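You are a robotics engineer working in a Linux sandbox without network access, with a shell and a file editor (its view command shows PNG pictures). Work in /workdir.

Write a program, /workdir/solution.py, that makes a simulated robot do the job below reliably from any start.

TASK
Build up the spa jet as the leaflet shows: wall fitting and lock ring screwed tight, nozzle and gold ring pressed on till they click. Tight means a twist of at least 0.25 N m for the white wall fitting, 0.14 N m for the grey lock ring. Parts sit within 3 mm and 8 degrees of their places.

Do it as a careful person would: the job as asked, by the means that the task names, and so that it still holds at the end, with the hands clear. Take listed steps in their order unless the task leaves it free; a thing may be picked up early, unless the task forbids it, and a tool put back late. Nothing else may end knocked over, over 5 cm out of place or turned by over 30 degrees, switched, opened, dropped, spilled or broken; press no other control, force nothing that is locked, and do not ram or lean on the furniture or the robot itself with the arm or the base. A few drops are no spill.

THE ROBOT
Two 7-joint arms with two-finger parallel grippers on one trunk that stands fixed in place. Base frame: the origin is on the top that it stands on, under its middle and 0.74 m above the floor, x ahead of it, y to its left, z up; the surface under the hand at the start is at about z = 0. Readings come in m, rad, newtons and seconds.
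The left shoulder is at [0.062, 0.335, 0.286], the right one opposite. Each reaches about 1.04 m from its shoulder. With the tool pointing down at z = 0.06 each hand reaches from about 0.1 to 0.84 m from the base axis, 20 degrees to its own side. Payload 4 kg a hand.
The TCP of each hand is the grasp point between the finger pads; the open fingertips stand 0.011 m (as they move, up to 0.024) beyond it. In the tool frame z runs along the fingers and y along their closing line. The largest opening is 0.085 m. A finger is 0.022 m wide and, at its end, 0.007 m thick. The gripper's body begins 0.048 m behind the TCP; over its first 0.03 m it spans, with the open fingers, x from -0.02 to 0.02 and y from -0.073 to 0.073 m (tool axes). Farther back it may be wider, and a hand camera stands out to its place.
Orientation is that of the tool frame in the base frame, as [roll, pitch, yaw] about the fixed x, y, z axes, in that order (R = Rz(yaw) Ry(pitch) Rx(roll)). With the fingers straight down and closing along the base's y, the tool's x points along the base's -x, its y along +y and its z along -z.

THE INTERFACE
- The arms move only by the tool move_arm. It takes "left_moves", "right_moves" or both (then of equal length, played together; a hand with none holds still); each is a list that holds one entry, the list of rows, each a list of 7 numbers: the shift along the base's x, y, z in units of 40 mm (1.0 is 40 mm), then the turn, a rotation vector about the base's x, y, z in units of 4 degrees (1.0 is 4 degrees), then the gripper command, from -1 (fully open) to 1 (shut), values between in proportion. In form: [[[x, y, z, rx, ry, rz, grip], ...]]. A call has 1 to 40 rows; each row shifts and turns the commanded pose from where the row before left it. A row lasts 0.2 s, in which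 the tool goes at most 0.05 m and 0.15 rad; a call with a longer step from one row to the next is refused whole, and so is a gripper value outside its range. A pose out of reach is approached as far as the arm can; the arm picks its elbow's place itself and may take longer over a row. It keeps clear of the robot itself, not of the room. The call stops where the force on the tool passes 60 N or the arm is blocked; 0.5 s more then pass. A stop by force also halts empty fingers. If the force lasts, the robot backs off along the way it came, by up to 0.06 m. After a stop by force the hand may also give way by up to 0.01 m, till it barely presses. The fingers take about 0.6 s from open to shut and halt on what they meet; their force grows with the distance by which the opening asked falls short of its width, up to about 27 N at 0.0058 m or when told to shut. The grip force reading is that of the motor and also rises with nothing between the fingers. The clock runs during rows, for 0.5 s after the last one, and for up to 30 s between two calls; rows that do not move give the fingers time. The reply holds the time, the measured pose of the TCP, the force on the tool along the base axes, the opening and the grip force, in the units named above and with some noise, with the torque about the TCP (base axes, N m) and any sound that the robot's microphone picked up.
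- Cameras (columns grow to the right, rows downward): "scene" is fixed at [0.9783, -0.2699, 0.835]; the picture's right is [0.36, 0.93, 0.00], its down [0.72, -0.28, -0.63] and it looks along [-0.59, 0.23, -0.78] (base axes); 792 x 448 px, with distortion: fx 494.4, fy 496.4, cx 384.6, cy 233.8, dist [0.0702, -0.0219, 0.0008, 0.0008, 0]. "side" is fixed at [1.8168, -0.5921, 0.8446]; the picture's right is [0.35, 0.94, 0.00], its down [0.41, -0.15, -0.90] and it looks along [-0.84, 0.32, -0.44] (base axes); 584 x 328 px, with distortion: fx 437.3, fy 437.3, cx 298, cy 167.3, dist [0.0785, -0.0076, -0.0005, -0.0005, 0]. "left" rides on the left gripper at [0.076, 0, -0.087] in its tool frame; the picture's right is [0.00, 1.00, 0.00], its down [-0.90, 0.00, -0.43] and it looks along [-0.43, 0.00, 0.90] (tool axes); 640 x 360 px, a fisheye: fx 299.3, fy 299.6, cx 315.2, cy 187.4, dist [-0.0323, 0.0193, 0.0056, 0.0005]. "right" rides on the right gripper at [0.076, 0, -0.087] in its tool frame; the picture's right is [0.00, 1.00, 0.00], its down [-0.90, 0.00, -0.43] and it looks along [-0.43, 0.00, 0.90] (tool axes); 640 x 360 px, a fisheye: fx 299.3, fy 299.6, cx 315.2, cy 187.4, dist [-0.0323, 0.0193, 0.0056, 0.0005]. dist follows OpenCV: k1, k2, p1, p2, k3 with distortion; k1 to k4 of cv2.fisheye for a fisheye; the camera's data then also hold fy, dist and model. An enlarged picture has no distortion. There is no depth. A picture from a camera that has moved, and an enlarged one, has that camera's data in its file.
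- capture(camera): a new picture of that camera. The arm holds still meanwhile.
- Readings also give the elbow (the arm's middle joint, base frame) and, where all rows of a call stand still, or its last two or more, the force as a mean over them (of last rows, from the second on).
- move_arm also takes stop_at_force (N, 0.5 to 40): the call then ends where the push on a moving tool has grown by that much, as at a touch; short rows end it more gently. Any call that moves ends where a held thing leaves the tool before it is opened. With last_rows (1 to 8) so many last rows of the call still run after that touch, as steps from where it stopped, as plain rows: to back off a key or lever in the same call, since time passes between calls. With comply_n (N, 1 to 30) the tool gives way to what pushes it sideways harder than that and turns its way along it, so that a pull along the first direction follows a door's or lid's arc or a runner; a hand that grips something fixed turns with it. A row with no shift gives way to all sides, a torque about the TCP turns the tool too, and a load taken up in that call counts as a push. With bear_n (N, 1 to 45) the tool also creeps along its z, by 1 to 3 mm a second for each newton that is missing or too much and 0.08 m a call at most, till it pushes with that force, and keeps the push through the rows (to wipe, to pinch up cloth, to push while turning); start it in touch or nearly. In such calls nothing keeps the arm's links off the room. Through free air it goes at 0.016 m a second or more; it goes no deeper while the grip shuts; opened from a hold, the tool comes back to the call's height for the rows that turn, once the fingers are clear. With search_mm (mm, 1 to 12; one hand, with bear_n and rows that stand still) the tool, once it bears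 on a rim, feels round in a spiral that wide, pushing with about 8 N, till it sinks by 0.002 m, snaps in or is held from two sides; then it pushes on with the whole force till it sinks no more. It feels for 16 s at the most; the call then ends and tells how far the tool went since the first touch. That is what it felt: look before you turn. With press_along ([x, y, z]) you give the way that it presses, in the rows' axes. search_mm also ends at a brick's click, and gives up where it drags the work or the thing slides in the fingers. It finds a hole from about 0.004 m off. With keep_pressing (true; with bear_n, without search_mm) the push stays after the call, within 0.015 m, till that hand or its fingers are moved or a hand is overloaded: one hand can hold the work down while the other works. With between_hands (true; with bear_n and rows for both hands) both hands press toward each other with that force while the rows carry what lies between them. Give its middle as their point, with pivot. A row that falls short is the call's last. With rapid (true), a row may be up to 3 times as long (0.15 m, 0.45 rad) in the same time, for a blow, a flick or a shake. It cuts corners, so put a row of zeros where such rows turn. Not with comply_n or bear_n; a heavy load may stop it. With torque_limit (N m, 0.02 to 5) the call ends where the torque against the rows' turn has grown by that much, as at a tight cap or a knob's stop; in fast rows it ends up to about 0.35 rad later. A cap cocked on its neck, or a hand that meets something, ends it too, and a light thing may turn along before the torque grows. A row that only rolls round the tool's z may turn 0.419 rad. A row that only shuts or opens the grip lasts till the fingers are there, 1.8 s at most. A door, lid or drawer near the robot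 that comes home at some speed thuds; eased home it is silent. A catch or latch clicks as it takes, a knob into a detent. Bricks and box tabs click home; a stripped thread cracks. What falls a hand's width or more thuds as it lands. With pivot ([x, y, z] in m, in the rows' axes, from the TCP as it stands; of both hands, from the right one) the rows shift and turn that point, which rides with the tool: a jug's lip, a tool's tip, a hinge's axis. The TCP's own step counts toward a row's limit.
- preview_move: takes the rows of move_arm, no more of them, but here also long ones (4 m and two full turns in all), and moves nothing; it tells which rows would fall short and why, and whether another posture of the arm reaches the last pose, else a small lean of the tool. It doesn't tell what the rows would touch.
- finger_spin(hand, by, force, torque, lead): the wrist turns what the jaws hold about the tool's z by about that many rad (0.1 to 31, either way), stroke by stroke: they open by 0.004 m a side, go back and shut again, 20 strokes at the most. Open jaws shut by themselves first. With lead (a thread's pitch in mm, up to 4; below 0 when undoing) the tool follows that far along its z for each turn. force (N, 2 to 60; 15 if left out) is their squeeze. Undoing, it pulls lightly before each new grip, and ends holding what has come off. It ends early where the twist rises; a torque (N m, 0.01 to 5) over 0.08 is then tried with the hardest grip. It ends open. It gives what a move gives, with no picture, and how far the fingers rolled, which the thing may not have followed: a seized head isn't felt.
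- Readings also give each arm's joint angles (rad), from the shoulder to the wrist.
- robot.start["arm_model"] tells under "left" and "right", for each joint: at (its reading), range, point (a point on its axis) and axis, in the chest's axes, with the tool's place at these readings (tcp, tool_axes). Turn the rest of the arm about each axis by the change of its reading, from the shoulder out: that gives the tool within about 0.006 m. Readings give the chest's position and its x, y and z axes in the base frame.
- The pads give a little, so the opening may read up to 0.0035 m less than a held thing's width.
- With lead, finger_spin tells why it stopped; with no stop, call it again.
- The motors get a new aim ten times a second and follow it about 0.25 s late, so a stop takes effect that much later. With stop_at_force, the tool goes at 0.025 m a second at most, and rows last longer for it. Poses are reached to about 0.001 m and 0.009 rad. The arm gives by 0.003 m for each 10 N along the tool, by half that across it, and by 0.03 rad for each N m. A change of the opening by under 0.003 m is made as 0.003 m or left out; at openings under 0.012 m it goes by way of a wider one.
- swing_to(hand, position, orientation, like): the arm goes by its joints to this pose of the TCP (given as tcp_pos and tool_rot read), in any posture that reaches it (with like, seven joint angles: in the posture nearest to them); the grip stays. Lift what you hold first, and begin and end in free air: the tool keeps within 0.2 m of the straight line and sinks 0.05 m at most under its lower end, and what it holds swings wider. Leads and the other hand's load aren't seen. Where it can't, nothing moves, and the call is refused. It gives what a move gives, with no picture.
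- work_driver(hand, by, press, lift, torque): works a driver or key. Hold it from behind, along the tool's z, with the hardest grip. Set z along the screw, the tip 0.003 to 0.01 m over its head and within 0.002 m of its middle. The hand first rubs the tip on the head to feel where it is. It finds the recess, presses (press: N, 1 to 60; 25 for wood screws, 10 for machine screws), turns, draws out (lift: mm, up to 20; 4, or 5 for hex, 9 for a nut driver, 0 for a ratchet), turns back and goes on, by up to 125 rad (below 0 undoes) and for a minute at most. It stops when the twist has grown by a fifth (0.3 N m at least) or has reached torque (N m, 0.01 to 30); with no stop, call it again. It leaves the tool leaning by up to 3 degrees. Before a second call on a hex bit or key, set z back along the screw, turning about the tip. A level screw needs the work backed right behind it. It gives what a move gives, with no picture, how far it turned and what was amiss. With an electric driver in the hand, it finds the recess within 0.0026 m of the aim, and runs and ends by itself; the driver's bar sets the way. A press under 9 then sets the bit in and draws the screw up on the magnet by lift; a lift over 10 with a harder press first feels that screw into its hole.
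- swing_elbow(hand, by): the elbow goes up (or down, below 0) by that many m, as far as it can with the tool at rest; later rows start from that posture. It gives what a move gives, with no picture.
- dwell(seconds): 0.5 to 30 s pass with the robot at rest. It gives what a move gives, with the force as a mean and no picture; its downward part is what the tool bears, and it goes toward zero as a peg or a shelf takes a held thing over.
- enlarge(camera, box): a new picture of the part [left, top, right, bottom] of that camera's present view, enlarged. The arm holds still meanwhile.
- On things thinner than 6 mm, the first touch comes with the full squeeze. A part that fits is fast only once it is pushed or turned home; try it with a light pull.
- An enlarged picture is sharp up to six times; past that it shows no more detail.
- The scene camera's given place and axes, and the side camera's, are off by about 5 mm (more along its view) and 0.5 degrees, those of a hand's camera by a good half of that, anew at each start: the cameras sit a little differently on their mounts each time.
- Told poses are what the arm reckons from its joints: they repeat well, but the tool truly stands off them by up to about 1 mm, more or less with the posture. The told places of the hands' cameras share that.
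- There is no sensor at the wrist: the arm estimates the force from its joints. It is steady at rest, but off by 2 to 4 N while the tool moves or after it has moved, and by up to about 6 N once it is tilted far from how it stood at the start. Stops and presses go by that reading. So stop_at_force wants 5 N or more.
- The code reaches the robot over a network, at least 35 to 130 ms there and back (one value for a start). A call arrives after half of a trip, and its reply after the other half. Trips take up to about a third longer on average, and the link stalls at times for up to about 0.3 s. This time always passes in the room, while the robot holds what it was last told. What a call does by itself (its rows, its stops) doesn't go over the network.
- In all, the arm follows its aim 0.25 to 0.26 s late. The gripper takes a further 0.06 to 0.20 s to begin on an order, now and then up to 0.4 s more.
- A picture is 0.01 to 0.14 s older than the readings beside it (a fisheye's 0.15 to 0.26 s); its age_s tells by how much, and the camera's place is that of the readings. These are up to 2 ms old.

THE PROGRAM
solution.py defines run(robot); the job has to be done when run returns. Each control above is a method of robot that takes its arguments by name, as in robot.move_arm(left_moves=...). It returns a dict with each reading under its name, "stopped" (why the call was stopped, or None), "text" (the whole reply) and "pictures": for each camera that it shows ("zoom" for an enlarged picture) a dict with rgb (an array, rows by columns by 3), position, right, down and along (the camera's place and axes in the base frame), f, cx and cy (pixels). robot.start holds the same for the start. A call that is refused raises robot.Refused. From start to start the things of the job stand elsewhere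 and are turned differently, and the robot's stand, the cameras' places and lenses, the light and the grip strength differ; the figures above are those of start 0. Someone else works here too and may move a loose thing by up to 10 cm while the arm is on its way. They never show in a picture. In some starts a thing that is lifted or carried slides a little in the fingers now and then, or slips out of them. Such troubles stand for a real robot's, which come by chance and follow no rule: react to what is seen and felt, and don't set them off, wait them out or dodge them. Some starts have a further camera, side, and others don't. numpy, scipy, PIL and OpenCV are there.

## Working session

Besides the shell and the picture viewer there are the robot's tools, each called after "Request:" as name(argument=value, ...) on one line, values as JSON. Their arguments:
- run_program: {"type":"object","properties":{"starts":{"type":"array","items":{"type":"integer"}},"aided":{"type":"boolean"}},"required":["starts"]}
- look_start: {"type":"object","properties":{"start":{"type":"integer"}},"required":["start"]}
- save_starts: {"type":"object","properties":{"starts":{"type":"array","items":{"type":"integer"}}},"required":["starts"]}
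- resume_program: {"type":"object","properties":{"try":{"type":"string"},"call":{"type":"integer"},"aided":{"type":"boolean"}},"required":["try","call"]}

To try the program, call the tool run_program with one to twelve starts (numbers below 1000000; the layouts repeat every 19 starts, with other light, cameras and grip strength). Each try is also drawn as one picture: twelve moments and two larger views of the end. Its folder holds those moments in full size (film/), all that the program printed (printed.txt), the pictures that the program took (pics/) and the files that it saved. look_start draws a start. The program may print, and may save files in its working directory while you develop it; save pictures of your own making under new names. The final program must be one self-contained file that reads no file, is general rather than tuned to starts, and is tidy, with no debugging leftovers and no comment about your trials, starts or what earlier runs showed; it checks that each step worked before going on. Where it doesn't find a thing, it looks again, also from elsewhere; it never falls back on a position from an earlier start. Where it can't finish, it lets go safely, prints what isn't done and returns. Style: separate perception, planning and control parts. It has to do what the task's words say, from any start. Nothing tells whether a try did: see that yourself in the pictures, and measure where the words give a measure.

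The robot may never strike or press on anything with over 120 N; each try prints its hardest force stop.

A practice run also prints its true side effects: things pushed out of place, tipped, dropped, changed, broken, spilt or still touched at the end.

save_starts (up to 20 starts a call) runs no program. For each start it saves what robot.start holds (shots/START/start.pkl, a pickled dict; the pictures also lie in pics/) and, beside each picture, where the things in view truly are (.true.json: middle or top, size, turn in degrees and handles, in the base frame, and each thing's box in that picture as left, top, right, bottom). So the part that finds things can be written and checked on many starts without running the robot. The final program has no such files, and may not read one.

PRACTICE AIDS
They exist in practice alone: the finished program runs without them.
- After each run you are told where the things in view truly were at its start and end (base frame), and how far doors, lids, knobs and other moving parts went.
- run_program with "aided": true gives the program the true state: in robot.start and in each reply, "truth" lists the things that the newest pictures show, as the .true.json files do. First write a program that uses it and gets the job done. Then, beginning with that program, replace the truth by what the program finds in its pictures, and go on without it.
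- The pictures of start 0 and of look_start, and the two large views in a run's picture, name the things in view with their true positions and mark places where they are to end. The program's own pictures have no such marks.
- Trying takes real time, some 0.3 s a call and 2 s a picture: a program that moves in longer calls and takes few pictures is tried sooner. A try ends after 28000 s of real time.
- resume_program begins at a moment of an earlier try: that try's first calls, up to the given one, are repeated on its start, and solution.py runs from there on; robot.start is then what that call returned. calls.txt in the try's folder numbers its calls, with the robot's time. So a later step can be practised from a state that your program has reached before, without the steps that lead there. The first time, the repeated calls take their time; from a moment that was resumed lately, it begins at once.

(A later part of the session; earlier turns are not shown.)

Request:
run_program(starts=[38], aided=true)

```text
start 38: the program ran to its end; ended at 526 s after 261 calls; force stops 0; side effects: none; picture: runs/017_start38/film.png
truly, at the start (base frame, m): black gasket middle [0.157, -0.121, 0.011], turned 10.0 degrees; red ball seat middle [0.501, -0.16, 0.009], turned -139.0 degrees; silver eyeball middle [0.382, -0.119, 0.021], turned 43.0 degrees; blue nozzle middle [0.396, 0.126, 0.009], turned -115.0 degrees; white wall fitting middle [0.156, 0.074, 0.018], turned -98.0 degrees; grey lock ring middle [0.631, 0.025, 0.015], turned 102.0 degrees; gold face ring middle [0.726, -0.006, 0.009], turned 83.0 degrees; spa jet leaflet middle [0.498, 0.283, 0.133], turned 6.0 degrees; jet parts block middle [0.26, -0.016, 0.008], turned 0.0 degrees
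truly, at the end (base frame, m): black gasket middle [0.45, -0.016, 0.087], turned 115.0 degrees; red ball seat middle [0.45, -0.016, 0.105], turned -138.0 degrees; silver eyeball middle [0.45, -0.016, 0.123], turned 43.0 degrees; blue nozzle middle [0.45, -0.016, 0.072], turned 123.0 degrees; white wall fitting middle [0.45, -0.016, 0.092], turned 11.0 degrees; grey lock ring middle [0.45, -0.016, 0.114], turned -71.0 degrees; gold face ring middle [0.721, -0.003, 0.009], turned 127.0 degrees; spa jet leaflet middle [0.498, 0.283, 0.133], turned 6.0 degrees
nozzle: the right arm fell short
nozzle: there is no safe route
nozzle: there is no safe route
nozzle: there is no safe route
gold: the left arm fell short
```

```bash
cd /workdir && cut -c1-230 runs/017*/log.txt | head -120
```

```text
  20.3 #11   overview 4
  20.3 #11   survey body[ 0.441 -0.015 -0.029] seat[497.5 -160.0] nozzle[393.5 126.1] gold[725.5 -5.0] gasket[153.9 -120.5] fitting[154.2 75.3] lock[632.5 26.5] eyeball[381.5 -119.2]
  34.4 #17    measure g3/2 body foot[455.1 -19.7 7.1] tilt0.0 q0.60
  38.6 #19   calibrate right [-1.5 1.5 6.9 -0.9 -0.6 0.1] [450.4 -16.5 0.0]
  60.8 #28   calibrate left [1.2 1.4 -0.8 2.8 -2.6 -1.5] [449.4 -16.7 0.0]
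  60.8 #28 add =========== nozzle
  63.8 #29   hover left [393.5 126.1] 0.075 yaw-90 lean-0
  63.8 #31    measure g9/8 nozzle foot[403.1 141.3 8.7] tilt90.1 err[-0.1 -0.1 -0.3] ttilt90 q0.93
  68.9 #34    measure g10/9 nozzle foot[403.5 141.6 9.7] tilt91.8 err[0.2 0.2 0.1] ttilt90 q0.97
  74.9 #40    measure g11/10 nozzle foot[403.6 141.3 9.8] tilt92.0 err[0.3 -0.0 0.2] ttilt90 q0.97
  76.9 #43    measure g12/11 nozzle foot[403.3 142.0 10.0] tilt92.8 err[-1.0 0.7 0.2] ttilt90 q0.92
  78.8 #44   pick left yaw-115 lean-45 w12.2 held[15.4 -0.1 40.5] lean_up47.3
  84.1 #46    settle g13/12 nozzle foot[555.3 -277.2 29.7] tilt3.2 err[-0.6 -0.2 -0.3] ttilt3 q0.51 moved [-0.1 -1.5 0.4]
  84.1 #46    measure g13/13 nozzle foot[555.2 -276.7 30.4] tilt2.0 err[-0.2 -0.6 0.4] ttilt3 q0.97
  88.0 #48   feel_down touch=True foot[555.5 -275.1 0.7]
  90.5 #50   set_down [554.7 -245.7 86.6] yaw-90 lean47
 101.2 #52   hover right [555.9 -275.1] 0.075 yaw30 lean-0
 101.2 #54    measure g14/14 nozzle foot[555.8 -275.3 0.3] tilt0.0 err[0.8 -0.3 0.3] ttilt0 q0.84
 104.7 #57    measure g15/15 nozzle foot[555.6 -275.2 0.7] tilt0.0 err[0.6 -0.2 0.7] ttilt0 q0.88
 107.4 #60    measure g16/16 nozzle foot[555.4 -275.5 0.5] tilt0.0 err[0.4 -0.5 0.5] ttilt0 q0.86
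 109.4 #63    measure g17/17 nozzle foot[555.7 -275.2 0.5] tilt0.2 err[-0.4 -0.2 0.5] ttilt1 q0.85
 110.9 #64   pick right yaw30 lean0 w11.9 held[0.3 -0.1 50.9] lean_up-0.0
 114.6 #66    settle g18/18 nozzle foot[451.2 -16.2 102.5] tilt0.7 err[0.3 -0.3 0.5] ttilt1 q0.68 moved [0.4 -0.2 -0.0]
 114.6 #66    measure g18/19 nozzle foot[451.9 -14.6 98.9] tilt1.6 err[1.4 1.5 -3.2] ttilt1 q0.84
 114.6 #66    settle g18/20 body foot[450.7 -16.9 0.1] tilt0.0 q0.77 moved [0.3 -0.5 0.1]
 126.0 #75   feel_down touch=True foot[451.2 -16.0 57.4]
 126.0 #75   insert axis[450.7 -16.9 0.0]
 128.2 #76      move_arm {'bear_n': 12} p [449.4 -18.1 109.9] F [-1.8, -2.4, 11.8] w 0.0119  {}
 128.2 #76   bear_down foot[451.1 -15.6 55.3]
 130.4 #77      move_arm {'bear_n': 20} p [449.8 -16.8 105.8] F [-4.2, -1.4, 19.4] w 0.0116  {'heard': 'snap'}
 130.4 #77   bear_down foot[451.5 -14.3 51.2]
 132.6 #78      move_arm {'bear_n': 30} p [450.0 -16.3 105.4] F [-5.7, -4.0, 29.9] w 0.0116  {}
 132.6 #78   bear_down foot[452.0 -13.7 50.8]
 135.5 #80   !! move Trouble the right arm fell short
 137.8 #82 add =========== nozzle
 155.4 #90   overview 3
 163.1 #91   hover right [469.5 -14.5] 0.075 yaw0 lean-0
 163.1 #93    measure g19/21 nozzle foot[496.1 6.0 9.1] tilt93.1 err[42.4 5.4 -63.8] ttilt1 q0.61
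 163.1 #93   !! pick OutOfReach there is no safe route
 163.1 #93   !! pick OutOfReach there is no safe route
 165.3 #95 add =========== nozzle
 167.8 #96   hover right [492.4 -10.6] 0.075 yaw-0 lean-0
 167.8 #98    measure g20/22 nozzle foot[482.4 2.2 8.5] tilt91.1 err[24.3 3.3 -63.8] ttilt1 q0.55
 167.8 #98   !! pick OutOfReach there is no safe route
 167.8 #98   !! pick OutOfReach there is no safe route
 169.9 #100 add =========== nozzle
 172.4 #101   hover right [474.3 -12.7] 0.075 yaw0 lean-0
 172.4 #103    measure g21/23 nozzle foot[477.6 -19.1 34.0] tilt180.0 err[27.6 -3.1 -55.0] ttilt1 q0.56
 172.4 #103   !! pick OutOfReach there is no safe route
 172.4 #103   !! pick OutOfReach there is no safe route
 174.5 #105 add =========== gasket
 178.5 #106   hover right [154.0 -122.0] 0.075 yaw30 lean-15
 178.5 #108    measure g22/24 gasket foot[157.3 -121.5 8.0] tilt0.0 err[0.3 -0.5 -0.5] ttilt0 q0.94
 196.5 #113    measure g23/25 gasket foot[156.5 -121.4 8.1] tilt0.0 err[-0.5 -0.4 -0.4] ttilt0 q0.97
 203.4 #119   feel_down touch=False tips7.8
 203.4 #120    measure g24/26 gasket foot[156.7 -121.0 8.3] tilt0.0 err[-0.3 0.0 0.8] ttilt0 q0.96
 205.3 #123    measure g25/27 gasket foot[157.0 -121.4 8.4] tilt1.4 err[-0.0 -0.3 -0.1] ttilt1 q0.98
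 214.9 #124      move_arm {} p [168.6 -99.6 58.9] F [0.2, 0.2, -1.0] w 0.0085  {'left hand out of reach, approached as far as the arm can': 'row 40 (row 40: joint 7 at its end (1 is at the shoulder); short by 0.0 m and 0.07 rad)'}
 215.6 #125      move_arm {} p [168.7 -99.7 59.0] F [0.2, 0.3, -0.7] w 0.0085  {'left hand out of reach, approached as far as the arm can': 'row 1 (row 1: joint 7 at its end (1 is at the shoulder); short by 0.0 m and 0.14 rad)'}
 215.6 #125   pick left yaw150 lean0 w8.5 held[0.8 24.4 23.4] lean_up0.7
 228.8 #128    settle g26/28 gasket foot[448.6 -17.7 101.6] tilt1.3 err[-0.4 -0.7 0.1] ttilt1 q0.91 moved [0.5 -0.7 0.1]
 228.8 #128    settle g26/29 body foot[449.8 -16.5 0.1] tilt0.0 q0.78 moved [0.4 0.2 0.1]
 234.5 #133   feel_down touch=True foot[450.3 -16.2 87.7]
 234.5 #133   insert axis[449.8 -16.5 0.0]
 239.7 #138   check gasket foot[449.4 -16.1 84.0] tilt0.0 err[-0.6 -0.1 -0.5] ttilt0 q0.93
 239.7 #138 add =========== fitting
 243.6 #139   hover left [156.9 69.9] 0.075 yaw-120 lean-0
 243.6 #141    measure g28/36 fitting foot[156.4 73.6 0.3] tilt0.0 err[0.4 -0.4 -0.2] ttilt0 q0.86
 249.8 #144    measure g29/37 fitting foot[156.4 73.7 0.2] tilt0.0 err[0.4 -0.3 -0.3] ttilt0 q0.84
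 254.2 #148    measure g30/38 fitting foot[156.3 73.8 0.3] tilt0.0 err[0.3 -0.2 -0.2] ttilt0 q0.81
 256.8 #151    measure g31/39 fitting foot[156.7 73.1 0.5] tilt0.7 err[-0.1 0.1 0.0] ttilt0 q0.83
 258.7 #152   pick left yaw180 lean0 w56.4 held[0.8 0.3 32.8] lean_up-0.7
 263.2 #154    settle g32/40 fitting foot[449.4 -15.5 105.2] tilt1.2 err[-0.2 -0.5 0.7] ttilt0 q0.80 moved [0.0 0.1 0.1]
 263.2 #154    settle g32/41 body foot[449.8 -16.6 0.0] tilt0.0 q0.67 moved [0.4 0.1 0.0]
 266.6 #156   feel_down touch=True foot[449.5 -16.6 83.8]
 266.6 #156   insert axis[449.8 -16.6 0.0]
 335.4 #162      finger_spin {'by': 25, 'torque': 0.34} p [449.4 -16.4 112.6] F [0.7, 0.8, 2.0] w 0.07  {'fingers rolled': 16.93, 'strokes': 6}
 342.1 #167   check fitting foot[449.6 -16.6 75.1] tilt0.1 err[-0.5 -0.6 0.6] ttilt0 q0.86
 342.1 #167 add =========== seat
 345.5 #168   hover left [498.0 -160.7] 0.075 yaw-30 lean-0
 345.5 #170    measure g34/48 seat foot[500.3 -160.7 -0.3] tilt0.0 err[-0.7 -0.7 -0.3] ttilt0 q0.99
 349.2 #173    measure g35/49 seat foot[500.7 -160.7 -0.2] tilt0.0 err[-0.3 -0.7 -0.2] ttilt0 q1.00
 351.9 #176    measure g36/50 seat foot[500.6 -160.9 -0.2] tilt0.0 err[-0.4 -0.9 -0.2] ttilt0 q0.99
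 353.9 #179    measure g37/51 seat foot[500.4 -160.9 -0.2] tilt0.2 err[-0.6 -0.9 -0.2] ttilt0 q1.00
 355.4 #180   pick left yaw330 lean0 w31.3 held[0.2 0.2 36.1] lean_up0.2
 358.5 #182    settle g38/52 seat foot[449.8 -16.0 125.5] tilt0.6 err[-0.2 -0.1 -0.5] ttilt1 q0.99 moved [0.0 -0.1 -0.0]
 358.5 #182    settle g38/53 body foot[449.3 -16.5 -0.1] tilt0.0 q0.79 moved [-0.1 0.2 -0.1]
 363.0 #184   feel_down touch=True foot[449.2 -16.8 97.0]
 363.0 #184   insert axis[449.3 -16.5 -0.0]
 368.2 #189   check seat foot[449.2 -16.6 95.7] tilt0.1 err[0.2 -0.6 -0.3] ttilt0 q0.99
 368.2 #189 add =========== eyeball
 371.4 #190   hover left [381.3 -119.6] 0.075 yaw-30 lean0
 371.4 #192    measure g40/60 eyeball foot[381.1 -118.9 0.4] tilt0.0 err[-0.9 0.1 0.7] ttilt0 q0.98
 375.1 #195    measure g41/61 eyeball foot[381.1 -118.8 0.7] tilt0.0 err[-0.9 0.2 0.9] ttilt0 q0.98
 378.0 #198    measure g42/62 eyeball foot[381.5 -118.7 0.3] tilt0.0 err[-0.5 0.3 0.6] ttilt0 q0.91
 380.0 #201    measure g43/63 eyeball foot[381.8 -119.3 0.5] tilt2.0 err[-0.8 0.0 0.7] ttilt1 q0.97
 381.9 #202   pick left yaw330 lean0 w13.6 held[-1.2 -0.1 54.4] lean_up-2.2
 385.0 #204    settle g44/64 eyeball foot[449.3 -16.5 129.8] tilt2.1 err[-0.4 -0.2 1.0] ttilt0 q0.95 moved [0.2 0.1 -0.0]
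 385.0 #204    settle g44/65 seat foot[449.2 -16.2 95.7] tilt0.0 err[0.2 -0.2 -0.3] ttilt0 q0.94 moved [-0.2 0.5 -0.1]
 388.9 #206   feel_down touch=False foot[449.6 -16.5 103.1]
 388.9 #206   insert axis[449.2 -16.2 0.0]
 394.7 #211   check eyeball foot[448.5 -16.1 103.5] tilt1.5 err[-0.9 -0.2 1.7] ttilt2 q0.97
 394.7 #211 add =========== lock
 398.4 #212   hover left [633.5 21.1] 0.075 yaw-0 lean0
 398.4 #214    measure g46/72 lock foot[630.1 24.4 0.0] tilt0.0 err[-0.9 -0.6 -0.2] ttilt0 q0.86
 404.4 #217    measure g47/73 lock foot[630.0 24.2 -0.2] tilt0.0 err[-1.0 -0.8 -0.5] ttilt0 q0.86
 407.7 #220    measure g48/74 lock foot[629.9 24.3 -1.0] tilt0.0 err[-1.1 -0.7 -1.3] ttilt0 q0.89
 410.1 #223    measure g49/75 lock foot[630.7 23.9 -0.6] tilt0.3 err[-0.3 -1.1 -0.9] ttilt0 q0.87
 411.8 #224   pick left yaw105 lean0 w50.0 held[0.5 -0.4 30.6] lean_up-0.7
 415.5 #226    settle g50/76 lock foot[449.0 -16.1 161.7] tilt1.0 err[-0.9 -0.4 -0.5] ttilt1 q0.78 moved [-0.1 0.1 0.4]
 415.5 #226    settle g50/77 seat foot[449.6 -17.2 95.8] tilt0.0 err[-0.4 -1.2 -0.2] ttilt0 q0.98 moved [0.2 -0.5 0.0]
 423.5 #232   feel_down touch=True foot[449.5 -17.1 106.9]
 423.5 #232   insert axis[449.6 -17.2 0.0]
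 491.8 #238      finger_spin {'by': 25, 'torque': 0.2} p [448.8 -16.0 131.9] F [-0.7, -0.6, 0.0] w 0.0734  {'fingers rolled': 15.533, 'strokes': 6}
 498.5 #243   check lock foot[449.6 -16.5 99.5] tilt0.3 err[-0.5 -0.5 0.2] ttilt0 q0.91
 498.5 #243 add =========== gold
 502.6 #244   hover left [722.3 -5.1] 0.075 yaw-0 lean15
 502.6 #246    measure g52/84 gold foot[725.9 -6.8 -0.3] tilt0.0 err[-0.1 -0.8 -0.4] ttilt0 q0.91
 502.6 #246   !! pick OutOfReach there is no safe route
 511.5 #249    measure g53/85 gold foot[725.9 -6.7 -0.2] tilt0.0 err[-0.1 -0.7 -0.3] ttilt0 q0.95
```

```bash
cd /workdir && wc -l src/*.py dev/*.py && cat src/a_base.py src/b_models.py
```

```text
    90 src/a_base.py
   182 src/b_models.py
   459 src/c_perception.py
   343 src/d_planning.py
   198 src/e_control.py
   342 src/f_job.py
    62 dev/aid.py
    17 dev/data.py
    15 dev/e1.py
    21 dev/e2.py
    26 dev/e3.py
    19 dev/e4.py
    15 dev/e5.py
    34 dev/e6.py
    32 dev/e7.py
    50 dev/e8.py
    27 dev/e9.py
    26 dev/fake.py
    19 dev/geo.py
    74 dev/hook.py
    36 dev/kin0.py
    80 dev/l0.py
    44 dev/lib0.py
    56 dev/meas.py
    22 dev/meas2.py
     7 dev/meas3.py
    18 dev/ov.py
     6 dev/vw.py
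  2320 total
"""Builds up the spa jet: nozzle, gasket, wall fitting, ball seat, eyeball, lock ring, gold ring.

The file has five parts: the models of things and tool, perception, planning, control, and the job.
Lengths are in metres and angles in radians, in the robot's base frame unless a name says otherwise.
A tool pose is (x, y, z, yaw, lean): the jaws' closing line is always level, yaw is the heading of
the hand's camera, and lean tips the fingers from straight down toward that heading.
"""
import copy
import math
from dataclasses import dataclass, field

import cv2
import numpy as np
from scipy.optimize import least_squares
from scipy.spatial.transform import Rotation

MM = 0.001
DEG = math.pi / 180
UP = np.array([0.0, 0.0, 1.0])
HANDS = ("left", "right")

FULL_OPENING = 0.085
PAD_HALF_WIDTH = 0.011
CAMERA_IN_TOOL = np.array([0.076, 0.0, -0.087])
CAMERA_AXES = np.array([[0.0, -0.902, -0.431], [1.0, 0.0, 0.0], [0.0, -0.431, 0.902]])


class Trouble(Exception):
    """A step did not work out."""


class OutOfReach(Trouble):
    """There is no safe route for a move."""


class Lost(Trouble):
    """A thing can't be found, so that trying again is of no use."""


def unit(vector):
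    return np.asarray(vector, float) / np.linalg.norm(vector)


def heading(angle):
    return np.array([math.cos(angle), math.sin(angle), 0.0])


def wrap(angle):
    return (angle + math.pi) % (2 * math.pi) - math.pi


def turn(rotation_vector):
    return Rotation.from_rotvec(rotation_vector).as_matrix()


def ring(radius, height, count):
    angles = (np.arange(count) + 0.5) * 2 * math.pi / count
    return np.column_stack([radius * np.cos(angles), radius * np.sin(angles), np.full(count, height)])


def lattice(*values):
    """All combinations of the values, one to a row."""
    return np.stack(np.meshgrid(*values, indexing="ij"), -1).reshape(-1, len(values))


def tool_axes(yaw, lean):
    """The tool's x, y and z as the columns of a matrix (or of many, for arrays of angles)."""
    cy, sy, cl, sl = np.broadcast_arrays(np.cos(yaw), np.sin(yaw), np.cos(lean), np.sin(lean))
    x = np.stack([-cy * cl, -sy * cl, -sl], -1)
    y = np.stack([-sy, cy, 0 * cy], -1)
    z = np.stack([cy * sl, sy * sl, -cl], -1)
    return np.stack([x, y, z], -1)


def pose_at(point, yaw, lean, in_tool=(0, 0, 0)):
    """The tool pose that puts a point of the tool frame at a point of the base frame."""
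    return np.array([*(np.asarray(point) - tool_axes(yaw, lean) @ in_tool), yaw, lean])


def shifted(pose, shift):
    return np.array([*(pose[:3] + shift), *pose[3:]])


def backed_off(pose, distance):
    return shifted(pose, -distance * tool_axes(*pose[3:])[:, 2])


def fingertip_reach(opening):
    """How far the fingertips stand beyond the TCP: they swing forward as the jaws close."""
    return math.sqrt(0.057 ** 2 - (opening / 2 - 0.0052) ** 2) - 0.0326


# ======================================================================================
# Models of the things
# ======================================================================================

TABLE, RED, BLUE, GOLD, WOOD, WHITE, GREY, BLACK, HIDDEN = range(9)


class Shape:
    """A turned part. Its outline is (radius, height) in mm, from the foot up the outside and down the inside."""
    CELL = 0.2 * MM
    SPACING = 1.5 * MM

    def __init__(self, outline, colours=(), tilts=(0,), plain_below=-1):
        self.outline = np.array(outline, float) * MM
        self.radius, self.height = self.outline.max(0)
        self.colours, self.tilts = colours, np.array(tilts) * DEG
        solid = np.zeros((int(self.height / self.CELL) + 5, int(self.radius / self.CELL) + 5), np.uint8)
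        cv2.fillPoly(solid, [np.round(self.outline / self.CELL).astype(np.int32) + [0, 2]], 1)
        self.solid = cv2.erode(solid, np.ones((3, 3), np.uint8)).astype(bool)
        sides = np.roll(self.outline, -1, 0) - self.outline
        lengths, slopes = np.linalg.norm(sides, axis=1), np.arctan2(sides[:, 1], sides[:, 0])
        faces = np.array([[*(corner + share * side), *side[::-1] * [1, -1] / length]
                          for corner, side, length in zip(self.outline, sides, lengths)
                          for share in np.arange(0.5, max(1, length / self.SPACING)) * min(1, self.SPACING / length)])
        self.faces = faces[(np.abs(faces[:, 2]) > 0.05) & (faces[:, 1] > plain_below * MM)]
        sharp = (np.abs(wrap(slopes - np.roll(slopes, 1))) > 20 * DEG) & (self.outline[:, 1] > plain_below * MM)
        self.creases = np.vstack([ring(radius, height, math.ceil(2 * math.pi * radius / self.SPACING))
                                  for radius, height in self.outline[sharp]])

    def contains(self, points):
        rows = np.clip((points[..., 2] / self.CELL + 2.5).astype(int), 0, len(self.solid) - 1)
        columns = np.minimum((np.hypot(points[..., 0], points[..., 1]) / self.CELL + 0.5).astype(int),
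                             self.solid.shape[1] - 1)
        return self.solid[rows, columns]

    def edges(self, eye):
        """Points on the creases and on the silhouette as seen from an eye, and the edges' directions there."""
        radius, height, outward, upward = self.faces.T
        cosine = (radius - upward * (eye[2] - height) / outward) / max(math.hypot(*eye[:2]), 1e-6)
        grazing = np.abs(cosine) < 1
        angles = math.atan2(eye[1], eye[0]) + np.outer([1, -1], np.arccos(cosine[grazing])).ravel()
        faces = np.tile(self.faces[grazing], (2, 1))
        radial = np.column_stack([np.cos(angles), np.sin(angles), 0 * angles])
        points, normals = (radial * faces[:, [index]] + UP * faces[:, [index + 1]] for index in (0, 2))
        directions = np.vstack([np.cross(UP, self.creases), np.cross(normals, eye - points)])
        return np.vstack([self.creases, points]), directions / np.linalg.norm(directions, axis=1)[:, None]

    def foot_level(self, tilt):
        """How high the middle of the foot is over what the part rests on."""
        return (self.outline[:, 0] * math.sin(tilt) - self.outline[:, 1] * math.cos(tilt)).max()


BALL = [(12.5 * math.sin(angle), 17.3 - 12.5 * math.cos(angle)) for angle in np.linspace(34, 146, 13) * DEG]
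SHAPES = {
    "body": Shape([(6.1, 55), (22, 55), (22, 79), (29, 79), (29, 84), (22.2, 84), (22.2, 86), (21.2, 87), (19.7, 87),
                   (18.8, 86.2), (18.8, 66), (7.6, 66), (6.1, 64.4)], plain_below=60),
    "nozzle": Shape([(3, 0), (4.7, 0), (5.8, 1), (5.8, 11.2), (8.2, 11.2), (8.2, 17.2), (6, 17.2), (6, 33.2), (5.2, 34),
                     (3, 34)], (BLUE,), (90, 0, 180)),
    "gasket": Shape([(23.4, 0), (29, 0), (29, 5), (23.4, 5), (22.6, 4.1), (22.6, 0.9)], (BLACK,)),
    "fitting": Shape([(15, 0), (17, 0), (18, 1), (18, 14), (28.2, 14), (28.2, 20.5), (20.6, 20.5), (20.6, 33.9), (19.6, 35),
                      (17.2, 35), (16.4, 33.7), (16.4, 20.7), (9.4, 20.7), (9.4, 14.5), (15, 14.5)],
                     (WHITE,), (0, 180, 53, 119)),
    "seat": Shape([(7.7, 0), (15.3, 0), (16.05, 0.9), (16.05, 18), (12.8, 18), (7.7, 13)], (RED,), (0, 180, 90)),
    "eyeball": Shape([(4.4, 0), (6.9, 0), *BALL, (6.9, 41.5), (5.9, 42.5), (4.4, 42.5)],
                     (WHITE, GREY, BLACK, WOOD, GOLD), (0, 103, 180, 68)),
    "lock": Shape([(21, 0), (25, 0), (25, 29.5), (11, 29.5), (13, 24), (21, 18)], (GREY,), (0, 180, 90)),
    "gold": Shape([(25.3, 0), (28.9, 0), (28.9, 11.8), (27.6, 14.8), (15, 17.8), (12.4, 16.5), (12.4, 11.3), (25.3, 11.3)],
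                  (GOLD,), (0, 180, 90)),
}
FLANGE_HEIGHT = 0.084
REST_HEIGHT = 0.008
PARTS = ("nozzle", "gasket", "fitting", "seat", "eyeball", "lock", "gold")


@dataclass
class Thing:
    """Where a part is: the middle of its foot, the direction from its foot to its top, and how sure that is."""
    name: str
    foot: np.ndarray
    axis: np.ndarray = field(default_factory=UP.copy)
    doubt: float = 0.0

    @property
    def shape(self):
        return SHAPES[self.name]

    @property
    def middle(self):
        return self.at(self.shape.height / 2)

    @property
    def tilt(self):
        return math.acos(np.clip(self.axis[2], -1, 1))

    @property
    def top(self):
        return self.foot[2] + self.shape.foot_level(math.pi - self.tilt)

    @property
    def bottom(self):
        return self.foot[2] - self.shape.foot_level(self.tilt)

    @property
    def spread(self):
        """The radius about its middle that it may take up on the table."""
        return math.hypot(self.shape.radius, math.sin(self.tilt) * self.shape.height / 2) + self.doubt

    @property
    def axes(self):
        across = unit(np.cross(self.axis, np.eye(3)[np.abs(self.axis).argmin()]))
        return np.column_stack([across, np.cross(self.axis, across), self.axis])

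    def at(self, height):
        return self.foot + height * self.axis

    def moved(self, rotation, shift):
        return Thing(self.name, rotation @ self.foot + shift, rotation @ self.axis, self.doubt)


def resting(name, middle, tilt=0.0, direction=0.0, level=0.0):
    """A part that rests with its middle over a point, its top tilted toward a direction."""
    shape, axis = SHAPES[name], math.sin(tilt) * heading(direction) + math.cos(tilt) * UP
    return Thing(name, np.array([*(middle[:2] - axis[:2] * shape.height / 2), level + shape.foot_level(tilt)]), axis)


def gap_to_box(balls, place, half_length, half_width, height):
    x, y, yaw = place
    dx, dy = balls[..., 0] - x, balls[..., 1] - y
    sides = np.stack([np.abs(dx * math.cos(yaw) + dy * math.sin(yaw)) - half_length,
                      np.abs(dy * math.cos(yaw) - dx * math.sin(yaw)) - half_width, balls[..., 2] - height])
    return np.linalg.norm(np.maximum(sides, 0), axis=0) + np.minimum(sides.max(0), 0) - balls[..., 3]


def gap_to_cylinder(balls, centre, radius, height):
    sides = np.stack([np.hypot(balls[..., 0] - centre[0], balls[..., 1] - centre[1]) - radius, balls[..., 2] - height])
    return np.linalg.norm(np.maximum(sides, 0), axis=0) + np.minimum(sides.max(0), 0) - balls[..., 3]


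class Scene:
    """What is known of the table. Places are (x, y, yaw); the leaflet's yaw points to its back."""

    def __init__(self):
        self.table = self.body = self.block = self.rest = self.leaflet = self.wall = None
        self.things = {}
        self.stack = [Thing("body", np.zeros(3))]

    @property
    def stack_top(self):
        return max(thing.top for thing in self.stack)

    def room_to_walls(self, balls):
        room = np.full(balls.shape[:-1], 1.0)
        if self.wall is not None:
            room = (self.wall[:2] - balls[..., :2]) @ heading(self.wall[2])[:2] - balls[..., 3] - 0.015
        if self.leaflet is not None:
            offset = balls[..., :2] - self.leaflet[:2]
            back, along = offset @ heading(self.leaflet[2])[:2], offset @ heading(self.leaflet[2] + math.pi / 2)[:2]
            z = balls[..., 2]
            section = np.maximum.reduce([0.495 * z - 0.869 * (back + 0.096), back - 0.096, z - 0.265])
            sides = np.stack([section, np.abs(along) - 0.21])
            wedge = np.linalg.norm(np.maximum(sides, 0), axis=0) + np.minimum(sides.max(0), 0)
            room = np.minimum(room, wedge - balls[..., 3] - 0.012)
        return room

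    def room(self, balls, ignore=()):
        """Room that each ball has to spare beside the safety margins; below 0 it is too close."""
        gaps = [self.room_to_walls(balls)]
        if self.body is not None:
            gaps += [gap_to_box(balls, self.body, 0.09, 0.05, 0.014) - 0.003,
                     gap_to_box(balls, self.body, 0.075, 0.042, 0.06) - 0.004]
            if "stack" not in ignore:
                gaps.append(gap_to_cylinder(balls, self.body, 0.03, self.stack_top) - 0.006)
        if self.block is not None and "block" not in ignore:
            gaps.append(gap_to_box(balls, self.block, 0.07, 0.03, 0.015) - 0.003)
        if self.rest is not None and "gasket" not in ignore:
            gaps.append(gap_to_box(balls, self.rest, 0.04, 0.018, 0.008) - 0.004)
        for name, thing in self.things.items():
            if name not in ignore:
                gaps.append(gap_to_cylinder(balls, thing.middle, thing.spread, thing.top) - 0.004)
        return np.minimum.reduce(gaps)
```

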